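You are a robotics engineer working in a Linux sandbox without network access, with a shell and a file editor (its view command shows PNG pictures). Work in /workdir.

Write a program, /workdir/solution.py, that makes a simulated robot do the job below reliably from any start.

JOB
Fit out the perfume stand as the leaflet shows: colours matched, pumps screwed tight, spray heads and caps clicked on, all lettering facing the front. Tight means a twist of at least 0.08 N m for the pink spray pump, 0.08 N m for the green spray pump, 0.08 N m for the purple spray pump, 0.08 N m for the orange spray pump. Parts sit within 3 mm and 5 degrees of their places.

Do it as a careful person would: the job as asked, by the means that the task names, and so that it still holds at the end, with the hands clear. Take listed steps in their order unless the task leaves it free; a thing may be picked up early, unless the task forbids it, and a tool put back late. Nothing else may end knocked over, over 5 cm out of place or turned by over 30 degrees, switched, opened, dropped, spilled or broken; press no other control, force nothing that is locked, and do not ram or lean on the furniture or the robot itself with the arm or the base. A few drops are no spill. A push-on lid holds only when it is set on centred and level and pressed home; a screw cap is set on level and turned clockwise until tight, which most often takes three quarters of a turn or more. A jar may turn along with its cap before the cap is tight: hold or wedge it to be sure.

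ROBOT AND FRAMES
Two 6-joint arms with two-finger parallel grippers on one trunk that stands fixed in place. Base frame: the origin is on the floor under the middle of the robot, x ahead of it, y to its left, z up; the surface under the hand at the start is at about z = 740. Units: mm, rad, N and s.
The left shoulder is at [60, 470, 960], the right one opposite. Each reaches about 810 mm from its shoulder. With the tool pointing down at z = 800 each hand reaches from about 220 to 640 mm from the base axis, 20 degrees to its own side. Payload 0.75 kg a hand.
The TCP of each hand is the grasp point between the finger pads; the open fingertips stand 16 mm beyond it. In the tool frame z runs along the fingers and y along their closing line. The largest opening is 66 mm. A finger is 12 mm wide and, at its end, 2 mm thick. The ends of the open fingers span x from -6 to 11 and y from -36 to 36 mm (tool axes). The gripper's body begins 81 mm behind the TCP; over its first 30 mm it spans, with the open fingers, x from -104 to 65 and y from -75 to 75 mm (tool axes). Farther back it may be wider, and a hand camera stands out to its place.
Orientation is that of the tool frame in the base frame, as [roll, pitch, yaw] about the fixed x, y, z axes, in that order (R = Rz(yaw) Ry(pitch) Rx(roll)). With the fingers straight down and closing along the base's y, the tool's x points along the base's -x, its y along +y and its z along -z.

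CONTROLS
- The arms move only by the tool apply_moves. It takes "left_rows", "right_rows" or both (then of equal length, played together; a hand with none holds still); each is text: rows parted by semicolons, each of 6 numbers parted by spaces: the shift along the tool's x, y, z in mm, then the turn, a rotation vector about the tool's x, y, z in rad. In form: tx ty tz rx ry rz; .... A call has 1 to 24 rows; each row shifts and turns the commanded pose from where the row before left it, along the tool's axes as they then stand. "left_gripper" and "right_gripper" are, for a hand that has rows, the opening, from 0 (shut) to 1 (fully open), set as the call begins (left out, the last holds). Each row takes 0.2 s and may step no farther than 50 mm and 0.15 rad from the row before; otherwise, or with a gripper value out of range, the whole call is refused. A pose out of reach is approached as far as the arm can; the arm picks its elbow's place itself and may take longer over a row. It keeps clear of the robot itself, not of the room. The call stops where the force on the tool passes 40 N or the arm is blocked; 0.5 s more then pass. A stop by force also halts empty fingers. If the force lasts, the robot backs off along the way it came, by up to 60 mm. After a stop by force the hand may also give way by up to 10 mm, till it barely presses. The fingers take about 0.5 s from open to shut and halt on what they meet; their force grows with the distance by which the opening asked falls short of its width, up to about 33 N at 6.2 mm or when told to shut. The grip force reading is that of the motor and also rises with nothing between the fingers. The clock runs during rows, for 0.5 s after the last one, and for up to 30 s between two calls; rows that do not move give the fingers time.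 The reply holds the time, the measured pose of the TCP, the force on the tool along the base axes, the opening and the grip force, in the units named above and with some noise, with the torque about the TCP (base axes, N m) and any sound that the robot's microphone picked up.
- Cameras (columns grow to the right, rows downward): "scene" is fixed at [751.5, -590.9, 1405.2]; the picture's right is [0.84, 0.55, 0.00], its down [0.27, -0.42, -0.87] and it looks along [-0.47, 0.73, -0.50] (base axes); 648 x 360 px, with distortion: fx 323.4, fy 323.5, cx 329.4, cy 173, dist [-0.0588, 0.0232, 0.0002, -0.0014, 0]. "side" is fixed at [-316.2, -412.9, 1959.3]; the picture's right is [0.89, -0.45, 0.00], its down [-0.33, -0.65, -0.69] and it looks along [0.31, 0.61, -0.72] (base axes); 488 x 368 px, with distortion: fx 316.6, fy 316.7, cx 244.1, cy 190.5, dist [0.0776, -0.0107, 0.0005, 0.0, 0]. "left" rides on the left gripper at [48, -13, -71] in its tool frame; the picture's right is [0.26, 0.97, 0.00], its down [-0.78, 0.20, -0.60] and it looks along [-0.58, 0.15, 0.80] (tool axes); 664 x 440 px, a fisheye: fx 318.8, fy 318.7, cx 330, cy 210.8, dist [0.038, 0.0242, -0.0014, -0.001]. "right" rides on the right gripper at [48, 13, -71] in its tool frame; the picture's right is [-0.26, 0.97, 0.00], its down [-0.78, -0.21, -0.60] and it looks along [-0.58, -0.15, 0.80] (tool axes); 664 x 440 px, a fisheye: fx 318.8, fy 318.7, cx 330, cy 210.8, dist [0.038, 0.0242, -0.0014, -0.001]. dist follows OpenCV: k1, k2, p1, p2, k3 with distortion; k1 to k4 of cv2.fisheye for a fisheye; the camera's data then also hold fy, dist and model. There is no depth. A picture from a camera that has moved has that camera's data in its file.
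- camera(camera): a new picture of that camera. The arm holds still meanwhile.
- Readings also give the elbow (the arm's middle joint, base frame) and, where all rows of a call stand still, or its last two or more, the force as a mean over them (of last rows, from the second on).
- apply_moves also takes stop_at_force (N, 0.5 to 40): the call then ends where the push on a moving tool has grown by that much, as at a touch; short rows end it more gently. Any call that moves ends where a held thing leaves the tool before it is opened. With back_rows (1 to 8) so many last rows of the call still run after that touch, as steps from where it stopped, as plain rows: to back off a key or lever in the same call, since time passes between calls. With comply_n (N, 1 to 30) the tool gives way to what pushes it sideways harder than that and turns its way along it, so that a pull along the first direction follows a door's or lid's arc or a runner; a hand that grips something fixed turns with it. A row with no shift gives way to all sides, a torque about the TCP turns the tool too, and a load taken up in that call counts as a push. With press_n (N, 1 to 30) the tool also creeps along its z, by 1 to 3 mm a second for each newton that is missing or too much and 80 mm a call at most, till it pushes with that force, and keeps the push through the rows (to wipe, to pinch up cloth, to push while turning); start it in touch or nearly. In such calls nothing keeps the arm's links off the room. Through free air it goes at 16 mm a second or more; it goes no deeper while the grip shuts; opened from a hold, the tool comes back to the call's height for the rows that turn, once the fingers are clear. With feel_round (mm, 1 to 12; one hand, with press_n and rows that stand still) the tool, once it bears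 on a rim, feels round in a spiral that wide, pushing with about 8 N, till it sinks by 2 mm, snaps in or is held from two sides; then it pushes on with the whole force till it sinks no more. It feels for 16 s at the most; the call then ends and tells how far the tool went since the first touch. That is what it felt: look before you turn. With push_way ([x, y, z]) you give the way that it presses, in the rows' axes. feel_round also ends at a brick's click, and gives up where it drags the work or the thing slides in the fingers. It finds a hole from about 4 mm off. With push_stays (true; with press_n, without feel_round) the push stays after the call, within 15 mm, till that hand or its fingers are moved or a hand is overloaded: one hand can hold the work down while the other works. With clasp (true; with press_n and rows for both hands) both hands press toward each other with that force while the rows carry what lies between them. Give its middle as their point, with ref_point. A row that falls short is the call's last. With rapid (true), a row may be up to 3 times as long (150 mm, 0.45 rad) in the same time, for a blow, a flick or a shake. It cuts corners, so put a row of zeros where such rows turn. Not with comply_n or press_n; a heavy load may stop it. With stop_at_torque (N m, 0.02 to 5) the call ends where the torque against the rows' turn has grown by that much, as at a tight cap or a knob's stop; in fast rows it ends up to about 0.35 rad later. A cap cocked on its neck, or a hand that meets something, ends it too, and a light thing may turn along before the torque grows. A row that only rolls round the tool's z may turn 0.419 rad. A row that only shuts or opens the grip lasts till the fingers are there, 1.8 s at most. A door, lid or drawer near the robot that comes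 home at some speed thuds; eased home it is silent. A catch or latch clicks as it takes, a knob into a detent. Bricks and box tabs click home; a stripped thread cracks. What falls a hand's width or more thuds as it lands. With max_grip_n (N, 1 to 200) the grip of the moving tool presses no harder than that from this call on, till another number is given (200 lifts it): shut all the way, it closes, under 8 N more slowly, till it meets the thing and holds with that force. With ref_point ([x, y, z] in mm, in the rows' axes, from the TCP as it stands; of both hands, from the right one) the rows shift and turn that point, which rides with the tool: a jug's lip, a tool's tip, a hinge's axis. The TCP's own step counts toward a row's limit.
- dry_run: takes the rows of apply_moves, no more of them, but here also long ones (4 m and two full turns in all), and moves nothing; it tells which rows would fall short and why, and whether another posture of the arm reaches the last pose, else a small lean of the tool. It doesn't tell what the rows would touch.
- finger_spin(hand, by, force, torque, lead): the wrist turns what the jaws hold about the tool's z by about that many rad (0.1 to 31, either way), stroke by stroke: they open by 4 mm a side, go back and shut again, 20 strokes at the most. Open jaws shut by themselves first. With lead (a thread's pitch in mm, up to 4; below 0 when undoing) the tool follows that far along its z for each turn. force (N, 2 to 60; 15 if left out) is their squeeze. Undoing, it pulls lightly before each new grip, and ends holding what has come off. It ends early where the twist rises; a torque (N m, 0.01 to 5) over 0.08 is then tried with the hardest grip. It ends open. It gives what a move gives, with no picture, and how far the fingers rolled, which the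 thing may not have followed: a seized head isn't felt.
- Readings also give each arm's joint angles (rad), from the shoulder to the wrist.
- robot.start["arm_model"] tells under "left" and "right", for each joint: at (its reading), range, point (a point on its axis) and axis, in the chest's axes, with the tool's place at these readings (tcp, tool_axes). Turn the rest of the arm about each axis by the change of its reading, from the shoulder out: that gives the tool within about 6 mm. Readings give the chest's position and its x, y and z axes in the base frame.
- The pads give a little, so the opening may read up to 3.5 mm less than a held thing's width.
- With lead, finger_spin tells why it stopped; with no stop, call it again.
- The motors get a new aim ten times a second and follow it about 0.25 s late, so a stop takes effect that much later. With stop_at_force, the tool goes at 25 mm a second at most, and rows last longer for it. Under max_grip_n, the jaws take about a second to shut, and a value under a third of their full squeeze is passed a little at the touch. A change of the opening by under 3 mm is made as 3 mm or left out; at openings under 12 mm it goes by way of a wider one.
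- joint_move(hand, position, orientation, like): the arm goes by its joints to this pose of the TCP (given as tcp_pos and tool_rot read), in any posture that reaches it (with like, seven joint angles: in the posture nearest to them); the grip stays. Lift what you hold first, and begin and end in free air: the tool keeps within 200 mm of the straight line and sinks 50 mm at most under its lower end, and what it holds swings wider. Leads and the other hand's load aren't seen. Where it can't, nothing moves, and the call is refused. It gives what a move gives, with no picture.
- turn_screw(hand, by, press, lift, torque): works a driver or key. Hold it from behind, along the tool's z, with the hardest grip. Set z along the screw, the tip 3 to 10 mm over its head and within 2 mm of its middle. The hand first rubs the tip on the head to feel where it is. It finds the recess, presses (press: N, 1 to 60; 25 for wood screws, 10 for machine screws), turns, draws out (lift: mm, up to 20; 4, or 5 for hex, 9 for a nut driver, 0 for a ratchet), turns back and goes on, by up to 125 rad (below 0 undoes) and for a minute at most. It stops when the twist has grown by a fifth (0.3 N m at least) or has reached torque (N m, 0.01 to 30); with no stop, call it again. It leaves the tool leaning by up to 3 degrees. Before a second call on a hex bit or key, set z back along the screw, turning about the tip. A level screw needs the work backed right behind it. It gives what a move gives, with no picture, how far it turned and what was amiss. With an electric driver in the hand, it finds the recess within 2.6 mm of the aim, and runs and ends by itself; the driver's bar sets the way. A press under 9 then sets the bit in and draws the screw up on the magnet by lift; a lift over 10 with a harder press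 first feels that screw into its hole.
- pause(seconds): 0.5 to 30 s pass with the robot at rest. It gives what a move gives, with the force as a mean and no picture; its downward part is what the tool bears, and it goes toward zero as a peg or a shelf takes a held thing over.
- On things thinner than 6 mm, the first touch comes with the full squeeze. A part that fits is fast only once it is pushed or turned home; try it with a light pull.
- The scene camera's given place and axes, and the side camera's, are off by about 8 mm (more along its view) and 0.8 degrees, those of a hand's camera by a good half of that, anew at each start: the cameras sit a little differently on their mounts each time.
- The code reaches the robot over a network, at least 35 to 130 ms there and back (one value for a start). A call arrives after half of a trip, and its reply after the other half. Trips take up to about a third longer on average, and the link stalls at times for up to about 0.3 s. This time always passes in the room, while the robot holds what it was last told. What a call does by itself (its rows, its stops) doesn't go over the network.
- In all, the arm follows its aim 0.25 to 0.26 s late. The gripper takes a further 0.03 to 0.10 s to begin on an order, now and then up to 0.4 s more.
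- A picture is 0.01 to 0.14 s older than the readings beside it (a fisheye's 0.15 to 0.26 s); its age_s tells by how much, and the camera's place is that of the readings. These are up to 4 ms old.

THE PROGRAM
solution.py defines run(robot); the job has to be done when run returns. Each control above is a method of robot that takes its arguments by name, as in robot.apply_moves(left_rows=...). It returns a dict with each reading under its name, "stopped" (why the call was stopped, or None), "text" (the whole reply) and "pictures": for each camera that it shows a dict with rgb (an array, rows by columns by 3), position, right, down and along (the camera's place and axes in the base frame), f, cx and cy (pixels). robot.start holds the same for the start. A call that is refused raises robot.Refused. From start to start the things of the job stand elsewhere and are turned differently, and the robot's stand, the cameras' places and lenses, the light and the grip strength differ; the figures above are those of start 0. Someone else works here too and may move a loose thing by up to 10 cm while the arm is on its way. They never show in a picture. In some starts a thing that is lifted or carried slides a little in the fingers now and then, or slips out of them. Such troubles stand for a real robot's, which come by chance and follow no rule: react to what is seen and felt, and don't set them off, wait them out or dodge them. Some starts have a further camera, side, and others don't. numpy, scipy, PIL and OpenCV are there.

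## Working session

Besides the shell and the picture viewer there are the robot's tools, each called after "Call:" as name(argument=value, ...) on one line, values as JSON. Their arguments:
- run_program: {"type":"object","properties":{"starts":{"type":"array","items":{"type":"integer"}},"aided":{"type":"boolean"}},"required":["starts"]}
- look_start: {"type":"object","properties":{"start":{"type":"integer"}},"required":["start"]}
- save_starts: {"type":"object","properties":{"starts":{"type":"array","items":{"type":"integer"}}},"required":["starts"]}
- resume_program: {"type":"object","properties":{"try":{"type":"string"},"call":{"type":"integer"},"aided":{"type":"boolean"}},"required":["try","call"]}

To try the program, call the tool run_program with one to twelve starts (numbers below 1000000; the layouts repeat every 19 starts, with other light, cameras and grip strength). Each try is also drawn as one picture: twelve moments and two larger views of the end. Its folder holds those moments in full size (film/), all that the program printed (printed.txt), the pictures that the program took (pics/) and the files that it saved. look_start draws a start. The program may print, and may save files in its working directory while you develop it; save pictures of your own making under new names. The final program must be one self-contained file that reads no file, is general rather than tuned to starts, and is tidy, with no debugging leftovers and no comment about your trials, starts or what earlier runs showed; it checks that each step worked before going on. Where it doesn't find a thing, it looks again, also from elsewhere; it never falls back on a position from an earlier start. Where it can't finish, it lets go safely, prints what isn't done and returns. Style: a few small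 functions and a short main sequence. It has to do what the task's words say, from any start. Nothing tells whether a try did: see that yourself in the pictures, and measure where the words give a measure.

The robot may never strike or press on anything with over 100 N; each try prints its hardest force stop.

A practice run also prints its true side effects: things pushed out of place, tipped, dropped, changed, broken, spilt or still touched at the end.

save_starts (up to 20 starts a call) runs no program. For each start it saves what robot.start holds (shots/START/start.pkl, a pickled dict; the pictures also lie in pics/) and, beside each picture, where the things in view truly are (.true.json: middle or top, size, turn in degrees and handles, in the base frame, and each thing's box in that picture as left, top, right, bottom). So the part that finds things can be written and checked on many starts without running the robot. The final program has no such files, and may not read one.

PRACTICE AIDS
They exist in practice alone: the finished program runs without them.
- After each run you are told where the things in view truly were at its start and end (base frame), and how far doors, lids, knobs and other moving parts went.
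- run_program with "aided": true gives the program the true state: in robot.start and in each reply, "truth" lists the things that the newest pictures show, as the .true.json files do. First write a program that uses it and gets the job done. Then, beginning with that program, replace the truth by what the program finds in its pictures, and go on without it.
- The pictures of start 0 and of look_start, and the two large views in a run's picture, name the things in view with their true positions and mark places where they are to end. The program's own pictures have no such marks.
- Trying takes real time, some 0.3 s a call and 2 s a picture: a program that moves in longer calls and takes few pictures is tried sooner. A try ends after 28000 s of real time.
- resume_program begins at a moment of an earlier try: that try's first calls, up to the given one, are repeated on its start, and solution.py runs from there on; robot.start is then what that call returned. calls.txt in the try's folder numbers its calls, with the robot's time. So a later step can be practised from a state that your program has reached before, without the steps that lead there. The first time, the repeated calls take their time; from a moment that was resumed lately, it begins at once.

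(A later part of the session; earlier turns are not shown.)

Call:
run_program(starts=[38,39,40,41,43,47,48,49,52,56], aided=true)

```text
start 38: the program ran to its end; ended at 420 s after 291 calls; force stops 0; side effects: none; picture: runs/018_start38/film.png
truly, at the start (base frame, mm): tester stand middle [395.0, 93.0, 755.0], turned 110.0 degrees; pink perfume bottle middle [543.0, 400.0, 775.0], turned -121.0 degrees; green perfume bottle middle [356.0, 369.0, 783.0], turned -77.0 degrees; purple perfume bottle middle [480.0, 330.0, 783.0], turned 9.0 degrees; orange perfume bottle middle [368.0, 310.0, 783.0], turned -134.0 degrees; name plate middle [315.0, 358.0, 760.0], turned -91.0 degrees; pink spray pump middle [490.0, -138.0, 791.0], turned -90.0 degrees; pink spray head middle [350.0, -228.0, 755.0], turned -90.0 degrees; pink perfume cap middle [415.0, -183.0, 767.0], turned -90.0 degrees; green spray pump middle [490.0, -228.0, 791.0], turned -90.0 degrees; green spray head middle [350.0, -93.0, 755.0], turned -90.0 degrees; green perfume cap middle [415.0, -138.0, 767.0], turned -90.0 degrees; purple spray pump middle [490.0, -93.0, 791.0], turned -90.0 degrees; purple spray head middle [350.0, -182.0, 755.0], turned -90.0 degrees; purple perfume cap middle [415.0, -228.0, 767.0], turned -90.0 degrees; orange spray pump middle [490.0, -183.0, 791.0], turned -90.0 degrees
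truly, at the end (base frame, mm): tester stand middle [395.0, 93.0, 755.0], turned 110.0 degrees; pink perfume bottle middle [413.0, 8.0, 785.0], turned 109.0 degrees; green perfume bottle middle [394.0, 62.0, 785.0], turned 111.0 degrees; purple perfume bottle middle [375.0, 116.0, 785.0], turned 109.0 degrees; orange perfume bottle middle [356.0, 170.0, 785.0], turned 109.0 degrees; name plate middle [315.0, 358.0, 760.0], turned -91.0 degrees; pink spray pump middle [491.0, -138.0, 791.0], turned -95.0 degrees; pink spray head middle [350.0, -228.0, 755.0], turned -90.0 degrees; pink perfume cap middle [415.0, -182.0, 767.0], turned -90.0 degrees; green spray pump middle [490.0, -227.0, 791.0], turned -90.0 degrees; green spray head middle [350.0, -92.0, 755.0], turned -90.0 degrees; green perfume cap middle [415.0, -137.0, 767.0], turned -90.0 degrees; purple spray pump middle [490.0, -92.0, 791.0], turned -90.0 degrees; purple spray head middle [350.0, -182.0, 755.0], turned -90.0 degrees; purple perfume cap middle [415.0, -227.0, 767.0], turned -90.0 degrees; orange spray pump middle [490.0, -182.0, 791.0], turned -90.0 degrees
the right hand did not get to its place

start 39: the program ran to its end; ended at 422 s after 280 calls; force stops 0; side effects: pf mint pump is still touched; picture: runs/018_start39/film.png
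truly, at the start (base frame, mm): tester stand middle [416.0, 142.0, 755.0], turned -108.0 degrees; pink perfume bottle middle [561.0, 455.0, 775.0], turned 112.0 degrees; green perfume bottle middle [415.0, 447.0, 783.0], turned -123.0 degrees; purple perfume bottle middle [453.0, 358.0, 783.0], turned -132.0 degrees; orange perfume bottle middle [346.0, 313.0, 783.0], turned -26.0 degrees; name plate middle [277.0, 388.0, 760.0], turned -95.0 degrees; pink spray pump middle [440.0, -87.0, 791.0], turned -90.0 degrees; pink spray head middle [300.0, -177.0, 755.0], turned -90.0 degrees; pink perfume cap middle [365.0, -132.0, 767.0], turned -90.0 degrees; green spray pump middle [440.0, -177.0, 791.0], turned -90.0 degrees; green spray head middle [300.0, -42.0, 755.0], turned -90.0 degrees; green perfume cap middle [365.0, -87.0, 767.0], turned -90.0 degrees; purple spray pump middle [440.0, -42.0, 791.0], turned -90.0 degrees; purple spray head middle [300.0, -132.0, 755.0], turned -90.0 degrees; purple perfume cap middle [365.0, -177.0, 767.0], turned -90.0 degrees; orange spray pump middle [440.0, -132.0, 791.0], turned -90.0 degrees
truly, at the end (base frame, mm): tester stand middle [416.0, 142.0, 755.0], turned -108.0 degrees; pink perfume bottle middle [453.0, 219.0, 785.0], turned -109.0 degrees; green perfume bottle middle [435.0, 166.0, 785.0], turned -108.0 degrees; purple perfume bottle middle [417.0, 111.0, 785.0], turned -109.0 degrees; orange perfume bottle middle [399.0, 57.0, 785.0], turned -109.0 degrees; name plate middle [277.0, 388.0, 760.0], turned -95.0 degrees; pink spray pump middle [453.0, 219.0, 798.0], turned 85.0 degrees; pink spray head middle [300.0, -177.0, 755.0], turned -90.0 degrees; pink perfume cap middle [365.0, -132.0, 767.0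], turned -90.0 degrees; green spray pump middle [440.0, -177.0, 792.0], turned -90.0 degrees; green spray head middle [300.0, -42.0, 755.0], turned -90.0 degrees; green perfume cap middle [365.0, -87.0, 767.0], turned -90.0 degrees; purple spray pump middle [440.0, -42.0, 791.0], turned -90.0 degrees; purple spray head middle [300.0, -132.0, 755.0], turned -90.0 degrees; purple perfume cap middle [365.0, -177.0, 767.0], turned -90.0 degrees; orange spray pump middle [440.0, -132.0, 791.0], turned -90.0 degrees

start 40: the program ran to its end; ended at 421 s after 275 calls; force stops 0; side effects: pf neroli is still touched; picture: runs/018_start40/film.png
truly, at the start (base frame, mm): tester stand middle [498.0, 52.0, 755.0], turned 85.0 degrees; pink perfume bottle middle [642.0, 319.0, 775.0], turned -39.0 degrees; green perfume bottle middle [379.0, 408.0, 756.0], turned 121.0 degrees; purple perfume bottle middle [544.0, 229.0, 783.0], turned -68.0 degrees; orange perfume bottle middle [447.0, 218.0, 783.0], turned -4.0 degrees; name plate middle [362.0, 268.0, 760.0], turned -89.0 degrees; pink spray pump middle [540.0, -187.0, 791.0], turned -90.0 degrees; pink spray head middle [400.0, -278.0, 755.0], turned -90.0 degrees; pink perfume cap middle [465.0, -233.0, 767.0], turned -90.0 degrees; green spray pump middle [540.0, -278.0, 791.0], turned -90.0 degrees; green spray head middle [400.0, -143.0, 755.0], turned -90.0 degrees; green perfume cap middle [465.0, -188.0, 767.0], turned -90.0 degrees; purple spray pump middle [540.0, -143.0, 791.0], turned -90.0 degrees; purple spray head middle [400.0, -233.0, 755.0], turned -90.0 degrees; purple perfume cap middle [481.0, -294.0, 761.0], turned 149.0 degrees; orange spray pump middle [540.0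, -233.0, 791.0], turned -90.0 degrees
truly, at the end (base frame, mm): tester stand middle [498.0, 52.0, 755.0], turned 85.0 degrees; pink perfume bottle middle [479.0, -32.0, 785.0], turned 85.0 degrees; green perfume bottle middle [484.0, 25.0, 785.0], turned 85.0 degrees; purple perfume bottle middle [489.0, 82.0, 785.0], turned 85.0 degrees; orange perfume bottle middle [494.0, 135.0, 824.0], turned 86.0 degrees; name plate middle [362.0, 268.0, 760.0], turned -89.0 degrees; pink spray pump middle [540.0, -187.0, 791.0], turned -90.0 degrees; pink spray head middle [400.0, -278.0, 755.0], turned -90.0 degrees; pink perfume cap middle [465.0, -233.0, 767.0], turned -90.0 degrees; green spray pump middle [540.0, -278.0, 791.0], turned -90.0 degrees; green spray head middle [400.0, -143.0, 755.0], turned -90.0 degrees; green perfume cap middle [465.0, -188.0, 767.0], turned -90.0 degrees; purple spray pump middle [540.0, -143.0, 791.0], turned -90.0 degrees; purple spray head middle [400.0, -233.0, 755.0], turned -90.0 degrees; purple perfume cap middle [481.0, -294.0, 761.0], turned 149.0 degrees; orange spray pump middle [540.0, -233.0, 791.0], turned -90.0 degrees

start 41: the program ran to its end; ended at 422 s after 263 calls; force stops 0; side effects: pf rose pump is still touched; picture: runs/018_start41/film.png
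truly, at the start (base frame, mm): tester stand middle [323.0, -9.0, 755.0], turned -113.0 degrees; pink perfume bottle middle [481.0, 287.0, 775.0], turned 153.0 degrees; green perfume bottle middle [269.0, 273.0, 783.0], turned 46.0 degrees; purple perfume bottle middle [394.0, 189.0, 783.0], turned -95.0 degrees; orange perfume bottle middle [248.0, 102.0, 756.0], turned -22.0 degrees; name plate middle [235.0, 231.0, 760.0], turned -86.0 degrees; pink spray pump middle [390.0, -238.0, 791.0], turned -90.0 degrees; pink spray head middle [249.0, -346.0, 755.0], turned -115.0 degrees; pink perfume cap middle [315.0, -283.0, 767.0], turned -90.0 degrees; green spray pump middle [390.0, -328.0, 791.0], turned -90.0 degrees; green spray head middle [250.0, -193.0, 755.0], turned -90.0 degrees; green perfume cap middle [315.0, -238.0, 767.0], turned -90.0 degrees; purple spray pump middle [390.0, -193.0, 791.0], turned -90.0 degrees; purple spray head middle [250.0, -283.0, 755.0], turned -90.0 degrees; purple perfume cap middle [315.0, -328.0, 767.0], turned -90.0 degrees; orange spray pump middle [390.0, -283.0, 791.0], turned -90.0 degrees
truly, at the end (base frame, mm): tester stand middle [323.0, -9.0, 755.0], turned -113.0 degrees; pink perfume bottle middle [367.0, 65.0, 785.0], turned -115.0 degrees; green perfume bottle middle [345.0, 12.0, 785.0], turned -114.0 degrees; purple perfume bottle middle [322.0, -40.0, 785.0], turned -112.0 degrees; orange perfume bottle middle [248.0, 102.0, 756.0], turned -22.0 degrees; name plate middle [235.0, 231.0, 760.0], turned -86.0 degrees; pink spray pump middle [367.0, 65.0, 800.0], turned -3.0 degrees; pink spray head middle [248.0, -346.0, 755.0], turned -115.0 degrees; pink perfume cap middle [314.0, -283.0, 767.0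], turned -90.0 degrees; green spray pump middle [389.0, -328.0, 791.0], turned -90.0 degrees; green spray head middle [249.0, -193.0, 755.0], turned -90.0 degrees; green perfume cap middle [314.0, -238.0, 767.0], turned -90.0 degrees; purple spray pump middle [389.0, -193.0, 791.0], turned -90.0 degrees; purple spray head middle [249.0, -283.0, 755.0], turned -90.0 degrees; purple perfume cap middle [314.0, -328.0, 767.0], turned -90.0 degrees; orange spray pump middle [389.0, -283.0, 791.0], turned -90.0 degrees
the left hand did not get to its place
no hand can take it there
no hand can take it there
no hand can take it there
no hand can take it there
no hand can take it there
no hand can take it there
no hand can take it there

start 43: the program ran to its end; ended at 421 s after 265 calls; force stops 0; side effects: none; picture: runs/018_start43/film.png
truly, at the start (base frame, mm): tester stand middle [367.0, 44.0, 755.0], turned -95.0 degrees; pink perfume bottle middle [490.0, 370.0, 756.0], turned 100.0 degrees; green perfume bottle middle [280.0, 343.0, 783.0], turned -80.0 degrees; purple perfume bottle middle [425.0, 235.0, 783.0], turned 143.0 degrees; orange perfume bottle middle [278.0, 187.0, 756.0], turned -24.0 degrees; name plate middle [236.0, 309.0, 760.0], turned -91.0 degrees; pink spray pump middle [384.0, -175.0, 791.0], turned -88.0 degrees; pink spray head middle [236.0, -276.0, 755.0], turned -38.0 degrees; pink perfume cap middle [310.0, -222.0, 767.0], turned -88.0 degrees; green spray pump middle [387.0, -265.0, 791.0], turned -88.0 degrees; green spray head middle [243.0, -134.0, 755.0], turned -88.0 degrees; green perfume cap middle [309.0, -177.0, 767.0], turned -88.0 degrees; purple spray pump middle [383.0, -130.0, 791.0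], turned -88.0 degrees; purple spray head middle [245.0, -224.0, 755.0], turned -88.0 degrees; purple perfume cap middle [312.0, -267.0, 767.0], turned -88.0 degrees; orange spray pump middle [385.0, -220.0, 791.0], turned -88.0 degrees
truly, at the end (base frame, mm): tester stand middle [367.0, 44.0, 755.0], turned -95.0 degrees; pink perfume bottle middle [385.0, 129.0, 785.0], turned -94.0 degrees; green perfume bottle middle [380.0, 72.0, 785.0], turned -94.0 degrees; purple perfume bottle middle [375.0, 15.0, 785.0], turned -94.0 degrees; orange perfume bottle middle [462.0, 485.0, 756.0], turned 90.0 degrees; name plate middle [236.0, 309.0, 760.0], turned -91.0 degrees; pink spray pump middle [384.0, -175.0, 791.0], turned -88.0 degrees; pink spray head middle [236.0, -276.0, 755.0], turned -38.0 degrees; pink perfume cap middle [310.0, -222.0, 767.0], turned -88.0 degrees; green spray pump middle [387.0, -265.0, 791.0], turned -88.0 degrees; green spray head middle [243.0, -134.0, 755.0], turned -88.0 degrees; green perfume cap middle [309.0, -177.0, 767.0], turned -88.0 degrees; purple spray pump middle [383.0, -130.0, 791.0], turned -88.0 degrees; purple spray head middle [245.0, -224.0, 755.0], turned -88.0 degrees; purple perfume cap middle [312.0, -267.0, 767.0], turned -88.0 degrees; orange spray pump middle [385.0, -220.0, 791.0], turned -88.0 degrees

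start 47: the program ran to its end; ended at 422 s after 229 calls; force stops 0; side effects: none; picture: runs/018_start47/film.png
truly, at the start (base frame, mm): tester stand middle [475.0, 56.0, 755.0], turned -98.0 degrees; pink perfume bottle middle [639.0, 304.0, 775.0], turned 159.0 degrees; green perfume bottle middle [422.0, 346.0, 783.0], turned 11.0 degrees; purple perfume bottle middle [602.0, 219.0, 756.0], turned 49.0 degrees; orange perfume bottle middle [429.0, 279.0, 783.0], turned -107.0 degrees; name plate middle [366.0, 326.0, 760.0], turned -100.0 degrees; pink spray pump middle [483.0, -172.0, 761.0], turned -142.0 degrees; pink spray head middle [394.0, -261.0, 755.0], turned -160.0 degrees; pink perfume cap middle [444.0, -214.0, 767.0], turned -92.0 degrees; green spray pump middle [518.0, -261.0, 791.0], turned -92.0 degrees; green spray head middle [382.0, -122.0, 755.0], turned -92.0 degrees; green perfume cap middle [446.0, -169.0, 767.0], turned -92.0 degrees; purple spray pump middle [522.0, -126.0, 791.0], turned -92.0 degrees; purple spray head middle [379.0, -212.0, 755.0], turned -92.0 degrees; purple perfume cap middle [443.0, -259.0, 767.0], turned -92.0 degrees; orange spray pump middle [519.0, -216.0, 791.0], turned -92.0 degrees
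truly, at the end (base frame, mm): tester stand middle [475.0, 56.0, 755.0], turned -98.0 degrees; pink perfume bottle middle [498.0, 138.0, 785.0], turned -98.0 degrees; green perfume bottle middle [490.0, 82.0, 785.0], turned -98.0 degrees; purple perfume bottle middle [307.0, -42.0, 775.0], turned 180.0 degrees; orange perfume bottle middle [429.0, 279.0, 783.0], turned -107.0 degrees; name plate middle [366.0, 326.0, 760.0], turned -100.0 degrees; pink spray pump middle [483.0, -172.0, 761.0], turned -142.0 degrees; pink spray head middle [394.0, -261.0, 755.0], turned -160.0 degrees; pink perfume cap middle [444.0, -214.0, 767.0], turned -92.0 degrees; green spray pump middle [518.0, -261.0, 791.0], turned -92.0 degrees; green spray head middle [382.0, -122.0, 755.0], turned -92.0 degrees; green perfume cap middle [446.0, -169.0, 767.0], turned -92.0 degrees; purple spray pump middle [522.0, -126.0, 791.0], turned -92.0 degrees; purple spray head middle [379.0, -212.0, 755.0], turned -92.0 degrees; purple perfume cap middle [443.0, -259.0, 767.0], turned -92.0 degrees; orange spray pump middle [519.0, -216.0, 791.0], turned -92.0 degrees
the purple bottle is not where it was
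the purple bottle is not where it was

start 48: the program ran to its end; ended at 420 s after 252 calls; force stops 0; side effects: none; picture: runs/018_start48/film.png
truly, at the start (base frame, mm): tester stand middle [316.0, 55.0, 755.0], turned -140.0 degrees; pink perfume bottle middle [401.0, 330.0, 783.0], turned 121.0 degrees; green perfume bottle middle [291.0, 401.0, 756.0], turned 167.0 degrees; purple perfume bottle middle [445.0, 247.0, 756.0], turned -89.0 degrees; orange perfume bottle middle [243.0, 300.0, 783.0], turned 79.0 degrees; name plate middle [209.0, 286.0, 760.0], turned -92.0 degrees; pink spray pump middle [390.0, -188.0, 791.0], turned -90.0 degrees; pink spray head middle [250.0, -278.0, 755.0], turned -90.0 degrees; pink perfume cap middle [315.0, -233.0, 767.0], turned -90.0 degrees; green spray pump middle [390.0, -278.0, 791.0], turned -90.0 degrees; green spray head middle [250.0, -143.0, 755.0], turned -90.0 degrees; green perfume cap middle [315.0, -188.0, 767.0], turned -90.0 degrees; purple spray pump middle [356.0, -112.0, 753.0], turned 156.0 degrees; purple spray head middle [250.0, -233.0, 755.0], turned -90.0 degrees; purple perfume cap middle [315.0, -278.0, 767.0], turned -90.0 degrees; orange spray pump middle [390.0, -233.0, 791.0], turned -90.0 degrees
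truly, at the end (base frame, mm): tester stand middle [316.0, 55.0, 755.0], turned -140.0 degrees; pink perfume bottle middle [388.0, 102.0, 785.0], turned -140.0 degrees; green perfume bottle middle [345.0, 65.0, 785.0], turned -140.0 degrees; purple perfume bottle middle [384.0, 413.0, 756.0], turned -90.0 degrees; orange perfume bottle middle [243.0, 300.0, 783.0], turned 79.0 degrees; name plate middle [209.0, 286.0, 760.0], turned -92.0 degrees; pink spray pump middle [390.0, -188.0, 791.0], turned -90.0 degrees; pink spray head middle [250.0, -278.0, 755.0], turned -90.0 degrees; pink perfume cap middle [315.0, -233.0, 767.0], turned -90.0 degrees; green spray pump middle [390.0, -278.0, 791.0], turned -90.0 degrees; green spray head middle [250.0, -143.0, 755.0], turned -90.0 degrees; green perfume cap middle [315.0, -188.0, 767.0], turned -90.0 degrees; purple spray pump middle [356.0, -112.0, 753.0], turned 156.0 degrees; purple spray head middle [250.0, -233.0, 755.0], turned -90.0 degrees; purple perfume cap middle [315.0, -278.0, 767.0], turned -90.0 degrees; orange spray pump middle [390.0, -233.0, 791.0], turned -90.0 degrees
the purple bottle is not where it was

start 49: the program ran to its end; ended at 421 s after 254 calls; force stops 0; side effects: pf neroli is still touched; picture: runs/018_start49/film.png
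truly, at the start (base frame, mm): tester stand middle [452.0, 92.0, 755.0], turned 102.0 degrees; pink perfume bottle middle [643.0, 391.0, 775.0], turned 45.0 degrees; green perfume bottle middle [376.0, 419.0, 783.0], turned -176.0 degrees; purple perfume bottle middle [491.0, 254.0, 756.0], turned -153.0 degrees; orange perfume bottle middle [383.0, 301.0, 783.0], turned -142.0 degrees; name plate middle [313.0, 327.0, 760.0], turned -74.0 degrees; pink spray pump middle [474.0, -141.0, 791.0], turned -91.0 degrees; pink spray head middle [333.0, -229.0, 755.0], turned -91.0 degrees; pink perfume cap middle [398.0, -185.0, 767.0], turned -91.0 degrees; green spray pump middle [473.0, -231.0, 791.0], turned -91.0 degrees; green spray head middle [335.0, -94.0, 755.0], turned -91.0 degrees; green perfume cap middle [399.0, -140.0, 767.0], turned -91.0 degrees; purple spray pump middle [447.0, -92.0, 763.0], turned -113.0 degrees; purple spray head middle [333.0, -184.0, 755.0], turned -91.0 degrees; purple perfume cap middle [398.0, -230.0, 767.0], turned -91.0 degrees; orange spray pump middle [473.0, -186.0, 791.0], turned -91.0 degrees
truly, at the end (base frame, mm): tester stand middle [452.0, 92.0, 755.0], turned 102.0 degrees; pink perfume bottle middle [460.0, 6.0, 785.0], turned 103.0 degrees; green perfume bottle middle [448.0, 62.0, 785.0], turned 102.0 degrees; purple perfume bottle middle [439.0, 485.0, 756.0], turned -91.0 degrees; orange perfume bottle middle [423.0, 172.0, 803.0], turned 102.0 degrees; name plate middle [313.0, 327.0, 760.0], turned -74.0 degrees; pink spray pump middle [474.0, -141.0, 791.0], turned -91.0 degrees; pink spray head middle [333.0, -229.0, 755.0], turned -91.0 degrees; pink perfume cap middle [398.0, -185.0, 767.0],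 turned -91.0 degrees; green spray pump middle [473.0, -231.0, 791.0], turned -91.0 degrees; green spray head middle [335.0, -94.0, 755.0], turned -91.0 degrees; green perfume cap middle [399.0, -140.0, 767.0], turned -91.0 degrees; purple spray pump middle [447.0, -92.0, 763.0], turned -113.0 degrees; purple spray head middle [333.0, -184.0, 755.0], turned -91.0 degrees; purple perfume cap middle [398.0, -230.0, 767.0], turned -91.0 degrees; orange spray pump middle [473.0, -186.0, 791.0], turned -91.0 degrees
the purple bottle is not where it was
the purple bottle is not where it was

start 52: the program ran to its end; ended at 423 s after 253 calls; force stops 0; side effects: pf neroli is still touched; picture: runs/018_start52/film.png
truly, at the start (base frame, mm): tester stand middle [456.0, -10.0, 755.0], turned -79.0 degrees; pink perfume bottle middle [578.0, 122.0, 775.0], turned 130.0 degrees; green perfume bottle middle [451.0, 381.0, 756.0], turned 22.0 degrees; purple perfume bottle middle [668.0, 286.0, 775.0], turned 108.0 degrees; orange perfume bottle middle [423.0, 223.0, 783.0], turned -164.0 degrees; name plate middle [385.0, 240.0, 760.0], turned -90.0 degrees; pink spray pump middle [540.0, -237.0, 791.0], turned -90.0 degrees; pink spray head middle [400.0, -327.0, 755.0], turned -90.0 degrees; pink perfume cap middle [465.0, -282.0, 767.0], turned -90.0 degrees; green spray pump middle [540.0, -327.0, 791.0], turned -90.0 degrees; green spray head middle [400.0, -192.0, 755.0], turned -90.0 degrees; green perfume cap middle [465.0, -237.0, 767.0], turned -90.0 degrees; purple spray pump middle [540.0, -192.0, 791.0], turned -90.0 degrees; purple spray head middle [400.0, -282.0, 755.0], turned -90.0 degrees; purple perfume cap middle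 [465.0, -327.0, 767.0], turned -90.0 degrees; orange spray pump middle [540.0, -282.0, 791.0], turned -90.0 degrees
truly, at the end (base frame, mm): tester stand middle [456.0, -11.0, 755.0], turned -79.0 degrees; pink perfume bottle middle [450.0, 75.0, 785.0], turned -79.0 degrees; green perfume bottle middle [462.0, 19.0, 785.0], turned -79.0 degrees; purple perfume bottle middle [473.0, -37.0, 785.0], turned -78.0 degrees; orange perfume bottle middle [453.0, -82.0, 870.0], turned -78.0 degrees; name plate middle [385.0, 240.0, 760.0], turned -90.0 degrees; pink spray pump middle [540.0, -237.0, 791.0], turned -90.0 degrees; pink perfume cap middle [465.0, -282.0, 767.0], turned -90.0 degrees; green spray pump middle [540.0, -327.0, 791.0], turned -90.0 degrees; green spray head middle [400.0, -192.0, 755.0], turned -90.0 degrees; green perfume cap middle [465.0, -237.0, 767.0], turned -90.0 degrees; purple spray pump middle [540.0, -192.0, 791.0], turned -90.0 degrees; purple perfume cap middle [465.0, -327.0, 767.0], turned -90.0 degrees; orange spray pump middle [540.0, -282.0, 791.0], turned -90.0 degrees; orange spray head middle [400.0, -237.0, 755.0], turned -90.0 degrees; orange perfume cap middle [447.0, -180.0, 761.0], turned 24.0 degrees

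start 56: the program ran to its end; ended at 425 s after 222 calls; force stops 0; side effects: pf mint is still touched; picture: runs/018_start56/film.png
truly, at the start (base frame, mm): tester stand middle [344.0, -81.0, 755.0], turned 159.0 degrees; pink perfume bottle middle [472.0, 82.0, 775.0], turned 165.0 degrees; green perfume bottle middle [327.0, 84.0, 756.0], turned 82.0 degrees; purple perfume bottle middle [510.0, 283.0, 756.0], turned -69.0 degrees; orange perfume bottle middle [336.0, 240.0, 783.0], turned 128.0 degrees; name plate middle [263.0, 215.0, 760.0], turned -95.0 degrees; pink spray pump middle [433.0, -278.0, 791.0], turned -89.0 degrees; pink spray head middle [294.0, -371.0, 755.0], turned -89.0 degrees; pink perfume cap middle [358.0, -325.0, 767.0], turned -89.0 degrees; green spray pump middle [434.0, -368.0, 791.0], turned -89.0 degrees; green spray head middle [283.0, -228.0, 755.0], turned -137.0 degrees; green perfume cap middle [358.0, -280.0, 767.0], turned -89.0 degrees; purple spray pump middle [432.0, -233.0, 791.0], turned -89.0 degrees; purple spray head middle [293.0, -326.0, 755.0], turned -89.0 degrees; purple perfume cap middle [359.0, -370.0, 767.0], turned -89.0 degrees; orange spray pump middle [433.0, -323.0, 791.0], turned -89.0 degrees
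truly, at the end (base frame, mm): tester stand middle [344.0, -80.0, 755.0], turned 159.0 degrees; pink perfume bottle middle [421.0, -121.0, 785.0], turned 159.0 degrees; green perfume bottle middle [480.0, -200.0, 881.0], turned 44.0 degrees; purple perfume bottle middle [510.0, 283.0, 756.0], turned -69.0 degrees; orange perfume bottle middle [336.0, 240.0, 783.0], turned 128.0 degrees; name plate middle [263.0, 215.0, 760.0], turned -95.0 degrees; pink spray pump middle [433.0, -278.0, 791.0], turned -89.0 degrees; pink spray head middle [294.0, -371.0, 755.0], turned -89.0 degrees; pink perfume cap middle [358.0, -325.0, 767.0], turned -89.0 degrees; green spray pump middle [434.0, -368.0, 791.0], turned -89.0 degrees; green spray head middle [283.0, -228.0, 755.0], turned -137.0 degrees; green perfume cap middle [358.0, -280.0, 767.0], turned -89.0 degrees; purple spray pump middle [432.0, -233.0, 791.0], turned -89.0 degrees; purple spray head middle [293.0, -326.0, 755.0], turned -89.0 degrees; purple perfume cap middle [359.0, -370.0, 767.0], turned -89.0 degrees; orange spray pump middle [433.0, -323.0, 791.0], turned -89.0 degrees
```

```bash
cd /workdir && for s in 38 39 40 41 43 47 48 49 52 56; do echo "== $s"; grep -E "SURVEYED|TROUBLE|TRANSFER|SCREW|TEXT|END|gone|stroke" runs/018_start$s/trace.txt | grep -v "no hand can" | cut -c1-130; done
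```

```text
== 38
c59 t106 v28 SURVEYED 44 cpu 40.81
c59 t106 v28 TRANSFER pink bottle left lean [5.03 5.  ] True [413.04   9.68 750.  ]
c104 t192 v37 TRANSFER green bottle left lean [0.06 0.  ] True [394.08  63.43 750.32]
c148 t248 v46 TRANSFER purple bottle left lean [0.04 0.  ] True [374.09 116.96 749.69]
c179 t291 v53 TRANSFER orange bottle left lean [0.07 0.  ] True [354.92 170.66 750.03]
c210 t330 v59 TRANSFER pink pump right lean [10.    9.97] True [413.25   9.18 813.95]
c264 t389 v70 TROUBLE the right hand did not get to its place 
c282 t411 v71 TRANSFER pink pump right lean [ 9.89 10.  ] True [413.2    9.57 813.5 ]
c291 t420 v73 END cpu 48.91 (pink pump green pump purple pump orange pump pink head green head purple head orange head pink cap gr
== 39
c59 t105 v28 SURVEYED 38 cpu 40.85
c61 t140 v29 TRANSFER pink bottle left lean [0.07 0.  ] True [455.26 219.35 750.  ]
c107 t196 v39 TRANSFER green bottle left lean [0.11 0.  ] True [437.19 165.73 749.72]
c151 t242 v48 TRANSFER purple bottle left lean [0.16 0.  ] True [418.76 111.49 749.91]
c181 t277 v54 TRANSFER orange bottle left lean [0.08 0.  ] True [400.74  57.38 749.54]
c212 t316 v60 TRANSFER pink pump left lean [30.02 30.01] True [455.05 219.92 814.57]
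c245 t357 v66 SCREW pink pump left 0
c256 t378 v68 stroke 303.67 0.05 18.50 [ 1.78 -2.12 -2.1 ] 
c265 t395 v68 stroke 571.51 0.19 18.30 [ 0.26  1.13 -2.56] 
c268 t398 v69 TRANSFER green pump right lean [0. 0.] False [440.94 -87.54 801.  ]
c280 t422 v71 END cpu 52.54 (green pump purple pump orange pump pink head green head purple head orange head pink cap green cap pu
== 40
c59 t103 v28 SURVEYED 36 cpu 41.87
c59 t103 v28 TRANSFER pink bottle left lean [10.11 10.  ] False [305.  40. 740.]
c86 t184 v31 TRANSFER pink bottle right lean [ 9.69 10.  ] True [476.52 -33.25 750.  ]
c153 t264 v44 TRANSFER green bottle left lean [43.11 50.  ] False [280. 475. 740.]
c178 t300 v47 TRANSFER green bottle left lean [15.25 15.  ] True [481.58  22.91 749.88]
c209 t339 v53 TRANSFER purple bottle left lean [0.06 0.  ] True [487.18  80.07 749.93]
c242 t382 v59 TRANSFER orange bottle left lean [0.08 0.  ] True [492.26 137.33 749.31]
c275 t421 v66 END cpu 50.42 (orange bottle pink pump green pump purple pump orange pump pink head green head purple head orange he
== 41
c59 t107 v28 SURVEYED 29 cpu 41.46
c61 t142 v29 TRANSFER pink bottle left lean [0.07 0.  ] True [367.4   65.61 750.  ]
c105 t194 v38 TRANSFER green bottle left lean [0.04 0.  ] True [344.65  13.78 750.05]
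c136 t235 v44 TRANSFER purple bottle left lean [0.09 0.  ] True [322.25 -38.85 749.71]
c183 t294 v54 TRANSFER orange bottle left lean [0.95 0.  ] False [435.   69.1 755.9]
c192 t308 v56 TROUBLE the left hand did not get to its place 
c216 t345 v56 TRANSFER pink pump right lean [15.02 15.04] True [366.67  66.17 813.98]
c249 t392 v62 SCREW pink pump left 0
c263 t422 v64 END cpu 56.02 (orange bottle pink pump green pump purple pump orange pump pink head green head purple head orange he
== 43
c59 t108 v28 SURVEYED 27 cpu 42.03
c61 t143 v29 TRANSFER pink bottle left lean [1.11 0.  ] False [464.55 459.8  755.9 ]
c84 t178 v32 TRANSFER pink bottle left lean [40.2 50. ] False [335. 420. 740.]
c106 t210 v35 TRANSFER pink bottle left lean [0.71 0.  ] True [381.54 128.51 750.  ]
c138 t252 v42 TRANSFER green bottle left lean [0.04 0.  ] True [376.78  72.28 750.66]
c201 t331 v56 TRANSFER purple bottle left lean [0.1 0. ] True [372.5   15.48 750.56]
c237 t379 v63 TRANSFER orange bottle left lean [0.48 0.  ] False [420.9 485.  755.9]
c259 t410 v66 TRANSFER orange bottle left lean [38.91 50.  ] False [245. -40. 740.]
c265 t421 v68 END cpu 51.77 (orange bottle pink pump green pump purple pump orange pump pink head green head purple head orange he
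== 47
c59 t101 v28 SURVEYED 45 cpu 44.99
c62 t139 v29 TRANSFER pink bottle left lean [10.04 10.  ] True [494.71 143.39 750.  ]
c94 t181 v36 TRANSFER green bottle left lean [0.07 0.  ] True [486.83  86.95 749.33]
c128 t223 v43 TRANSFER purple bottle left lean [13.27 10.  ] False [375.2   59.55 755.9 ]
c154 t266 v46 TRANSFER purple bottle right lean [40.46 50.  ] False [305. -40. 740.]
c182 t315 v51 TRANSFER purple bottle left lean [10.11 10.  ] True [479.49  30.27 750.38]
c187 t327 v53 TROUBLE the purple bottle is not where it was 
c205 t366 v59 TRANSFER purple bottle left lean [ 9.93 10.  ] True [479.49  30.27 750.38]
c210 t379 v61 TROUBLE the purple bottle is not where it was 
c228 t417 v67 TRANSFER orange bottle left lean [29.96 30.  ] True [471.64 -26.19 750.38]
c229 t422 v67 END cpu 55.10 (purple bottle orange bottle pink pump green pump purple pump orange pump pink head green head purple 
== 48
c95 t189 v45 SURVEYED 31 cpu 50.32
c99 t206 v46 TRANSFER pink bottle left lean [0.04 0.  ] True [390.69  99.41 750.  ]
c135 t258 v54 TRANSFER green bottle left lean [32.09 60.  ] False [470. 320. 740.]
c159 t292 v57 TRANSFER green bottle left lean [0.45 0.  ] True [347.16  62.9  749.32]
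c204 t345 v66 TRANSFER purple bottle left lean [4.2 0. ] False [355.9 410.  755.9]
c227 t377 v69 TRANSFER purple bottle left lean [30.08 60.  ] False [515. 225. 740.]
c231 t383 v71 TROUBLE the purple bottle is not where it was 
c245 t408 v76 TRANSFER purple bottle left lean [28.92 60.  ] False [470. 320. 740.]
c252 t420 v78 END cpu 59.87 (purple bottle orange bottle pink pump green pump purple pump orange pump pink head green head purple 
== 49
c59 t102 v28 SURVEYED 41 cpu 42.11
c66 t156 v30 TRANSFER pink bottle left lean [20.03 20.  ] True [462.73  12.29 750.  ]
c98 t198 v37 TRANSFER green bottle left lean [0.1 0. ] True [450.22  68.15 749.83]
c129 t236 v43 TRANSFER purple bottle left lean [1.81 0.  ] False [400.9 490.  755.9]
c151 t264 v46 TRANSFER purple bottle left lean [28.74 60.  ] False [240.  90. 740.]
c155 t270 v48 TROUBLE the purple bottle is not where it was 
c194 t334 v65 TRANSFER purple bottle left lean [29.47 60.  ] False [535. 395. 740.]
c199 t348 v67 TROUBLE the purple bottle is not where it was 
c215 t378 v73 TRANSFER orange bottle left lean [0.09 0.  ] True [424.46 179.17 749.9 ]
c254 t421 v81 END cpu 57.50 (purple bottle orange bottle pink pump green pump purple pump orange pump pink head green head purple 
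== 52
c59 t101 v28 SURVEYED 41 cpu 43.25
c62 t139 v29 TRANSFER pink bottle left lean [ 9.98 10.  ] True [445.05  73.95 750.  ]
c94 t180 v35 TRANSFER green bottle left lean [39.06 50.  ] True [456.27  18.07 749.64]
c149 t260 v47 TRANSFER purple bottle left lean [20.03 20.  ] False [300. -40. 740.]
c180 t308 v53 TRANSFER purple bottle right lean [10.42 10.  ] True [466.92 -37.73 749.64]
c218 t371 v61 TRANSFER orange bottle left lean [0.02 0.  ] False [280.   0. 740.]
c240 t400 v64 TRANSFER orange bottle right lean [0.39 0.  ] True [479.05 -93.8  748.7 ]
c253 t423 v66 END cpu 54.07 (orange bottle pink pump green pump purple pump orange pump pink head green head purple head orange he
== 56
c98 t208 v45 SURVEYED 34 cpu 45.40
c138 t280 v63 TRANSFER pink bottle right lean [40. 40.] True [ 430.47 -126.54  750.  ]
c209 t397 v86 TRANSFER green bottle right lean [29.47 60.  ] False [ 530. -425.  740.]
c222 t425 v88 END cpu 56.56 (green bottle purple bottle orange bottle pink pump green pump purple pump orange pump pink head green
```

```bash
cd /workdir && ls && wc -l src/* && ls runs | tail -15 && cat build.sh env.sh && cat exp/log.py exp/lim.py
```

```text
X_3_left.pkl
X_3_right.pkl
X_4_left.pkl
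X_4_right.pkl
__pycache__
allsim.sh
base0.py
base1.py
build.sh
dev.py
dims.py
ed.py
env.sh
err.py
exp
fake.py
fingerfit.py
geo.py
kin.py
lay.py
mont.py
pics
runs
sfit.pkl
sfit.py
shots
sim.py
solution.py
src
start0
t1.py
t10.py
t11.py
t12.py
t13.py
t14.py
t15.py
t16.py
t17.py
t18.py
t19.py
t2.py
t20.py
t21.py
t22.py
t23.py
t24.py
t25.py
t26.py
t27.py
t28.py
t29.py
t3.py
t30.py
t31.py
t32.py
t4.py
t5.py
t6.py
t7.py
t8.py
t9.py
top.py
truth.py
v
   82 src/a_geom.py
  191 src/b_arm.py
  169 src/c_view.py
  108 src/d_stand.py
  141 src/e_parts.py
  223 src/f_find.py
  127 src/g_plan.py
  173 src/h_bench.py
  172 src/i_watch.py
  257 src/j_work.py
   49 src/k_main.py
 1692 total
015_start1
015_start5
016_start1
016_start5
017_start0
018_start38
018_start39
018_start40
018_start41
018_start43
018_start47
018_start48
018_start49
018_start52
018_start56
#!/bin/sh
# build.sh final | dev [extra files]
cd /workdir
if [ "$1" = final ]; then cat src/*.py | grep -v -E '^\s*(note\(|DBG\.)' > solution.py
else shift; cat src/*.py exp/log.py "$@" > solution.py; fi
python -m py_compile solution.py && wc -l solution.py
export OMP_NUM_THREADS=1 OPENBLAS_NUM_THREADS=1


import pickle, traceback, time, os
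np.set_printoptions(precision=2, suppress=True, linewidth=250)
DBG = []
DEV = {'views': [], 'log': [], 'calls': 0, 'time': 0, 'truth': {}, 'path': '.'}
def note(*a):
    if DBG and a[0] not in ('glide', 'lead'):
        DEV['log'].append(('DBG', list(DBG))); DBG.clear()
    DEV['log'].append((DEV['calls'], DEV['time'], len(DEV['views']), a))
    fmt = lambda x: '%.2f' % x if isinstance(x, (float, np.floating)) else '(' + ' '.join(map(fmt, x)) + ')' if isinstance(x, (tuple, list)) else str(x)
    with open(DEV['path'] + '/trace.txt', 'a') as f: f.write('c%d t%.0f v%d ' % (DEV['calls'], DEV['time'], len(DEV['views'])) + ' '.join(map(fmt, a)) + '\n')
LIMIT = 1e9
class TimeUp(BaseException): pass
class Spy:
    def __init__(s, robot): s.robot, s.start, s.Refused = robot, robot.start, robot.Refused
    def apply_moves(s, **k):
        r = s.robot.apply_moves(**k); DEV['calls'] += 1; DEV['time'] = r['time']
        if r['time'] > LIMIT: raise TimeUp
        extra = [l for l in r['text'].split('\n') if l and not l.startswith(('time', 'left', 'right', 'chest'))]
        if extra or r['stopped']: note('TEXT', r['stopped'], ' '.join(extra))
        DEV.setdefault('moves', []).append((DEV['calls'], k, {x: v for x, v in r.items() if x not in ('pictures', 'truth')}))
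        return r
    def camera(s, **k):
        r = s.robot.camera(**k); DEV['calls'] += 1
        DEV['truth'] = {**DEV['truth'], **{t['name']: t for t in r.get('truth') or []}}
        return r
_view_init = View.__init__
def _init(self, arm, picture=None):
    picture = picture or arm.robot.camera(camera=arm.side)['pictures'][arm.side]
    _view_init(self, arm, picture)
    self.index = len(DEV['views']); b = DEV['bench']
    DEV['views'].append(dict(side=arm.side, joints=arm.joints, opening=arm.opening, errors=arm.errors.copy(), tag='survey' if b.floor > TABLE else 'work', time=DEV['time'],
        truth=DEV['truth'], stand=b.stand, hold=b.hold, held=b.held and b.held.name, poses={p.name: (p.pose, p.fitted) for p in b.parts.values()},
        picture={**picture, 'rgb': cv2.imencode('.webp', picture['rgb'], [cv2.IMWRITE_WEBP_QUALITY, 97])[1]}))
View.__init__ = _init
_bench_init = Bench.__init__
def _binit(self, robot):
    _bench_init(self, robot); DEV['bench'] = self
Bench.__init__ = _binit
def dump(robot):
    b = DEV['bench']
    D = {k: v for k, v in DEV.items() if k != 'bench'}
    D.update(start=dict(robot.start), errors=[a.errors for a in b.arms], white=[a.white for a in b.arms], fixtures=b.fixtures, bare=b.bare, holes=b.holes, holder=b.holder)
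    D['log'] = [x if x[0] == 'DBG' else (*x[:3], tuple(str(y) if isinstance(y, Exception) else y for y in x[3])) for x in D['log']]
    pickle.dump(D, open(DEV['path'] + '/dev.pkl', 'wb'))
_survey = survey
def survey(bench):
    _survey(bench); DEV['stand'] = bench.stand; note('SURVEYED', len(bench.bare), 'cpu', time.process_time())
_run = run
def run(robot):
    try: _run(Spy(robot))
    except TimeUp: note('TIME UP')
    except Exception: note('CRASH', traceback.format_exc()); raise
    finally:
        note('END', 'cpu', time.process_time(), [p.name for p in DEV['bench'].parts.values() if not p.done()]); dump(robot)
LIMIT = 420
```

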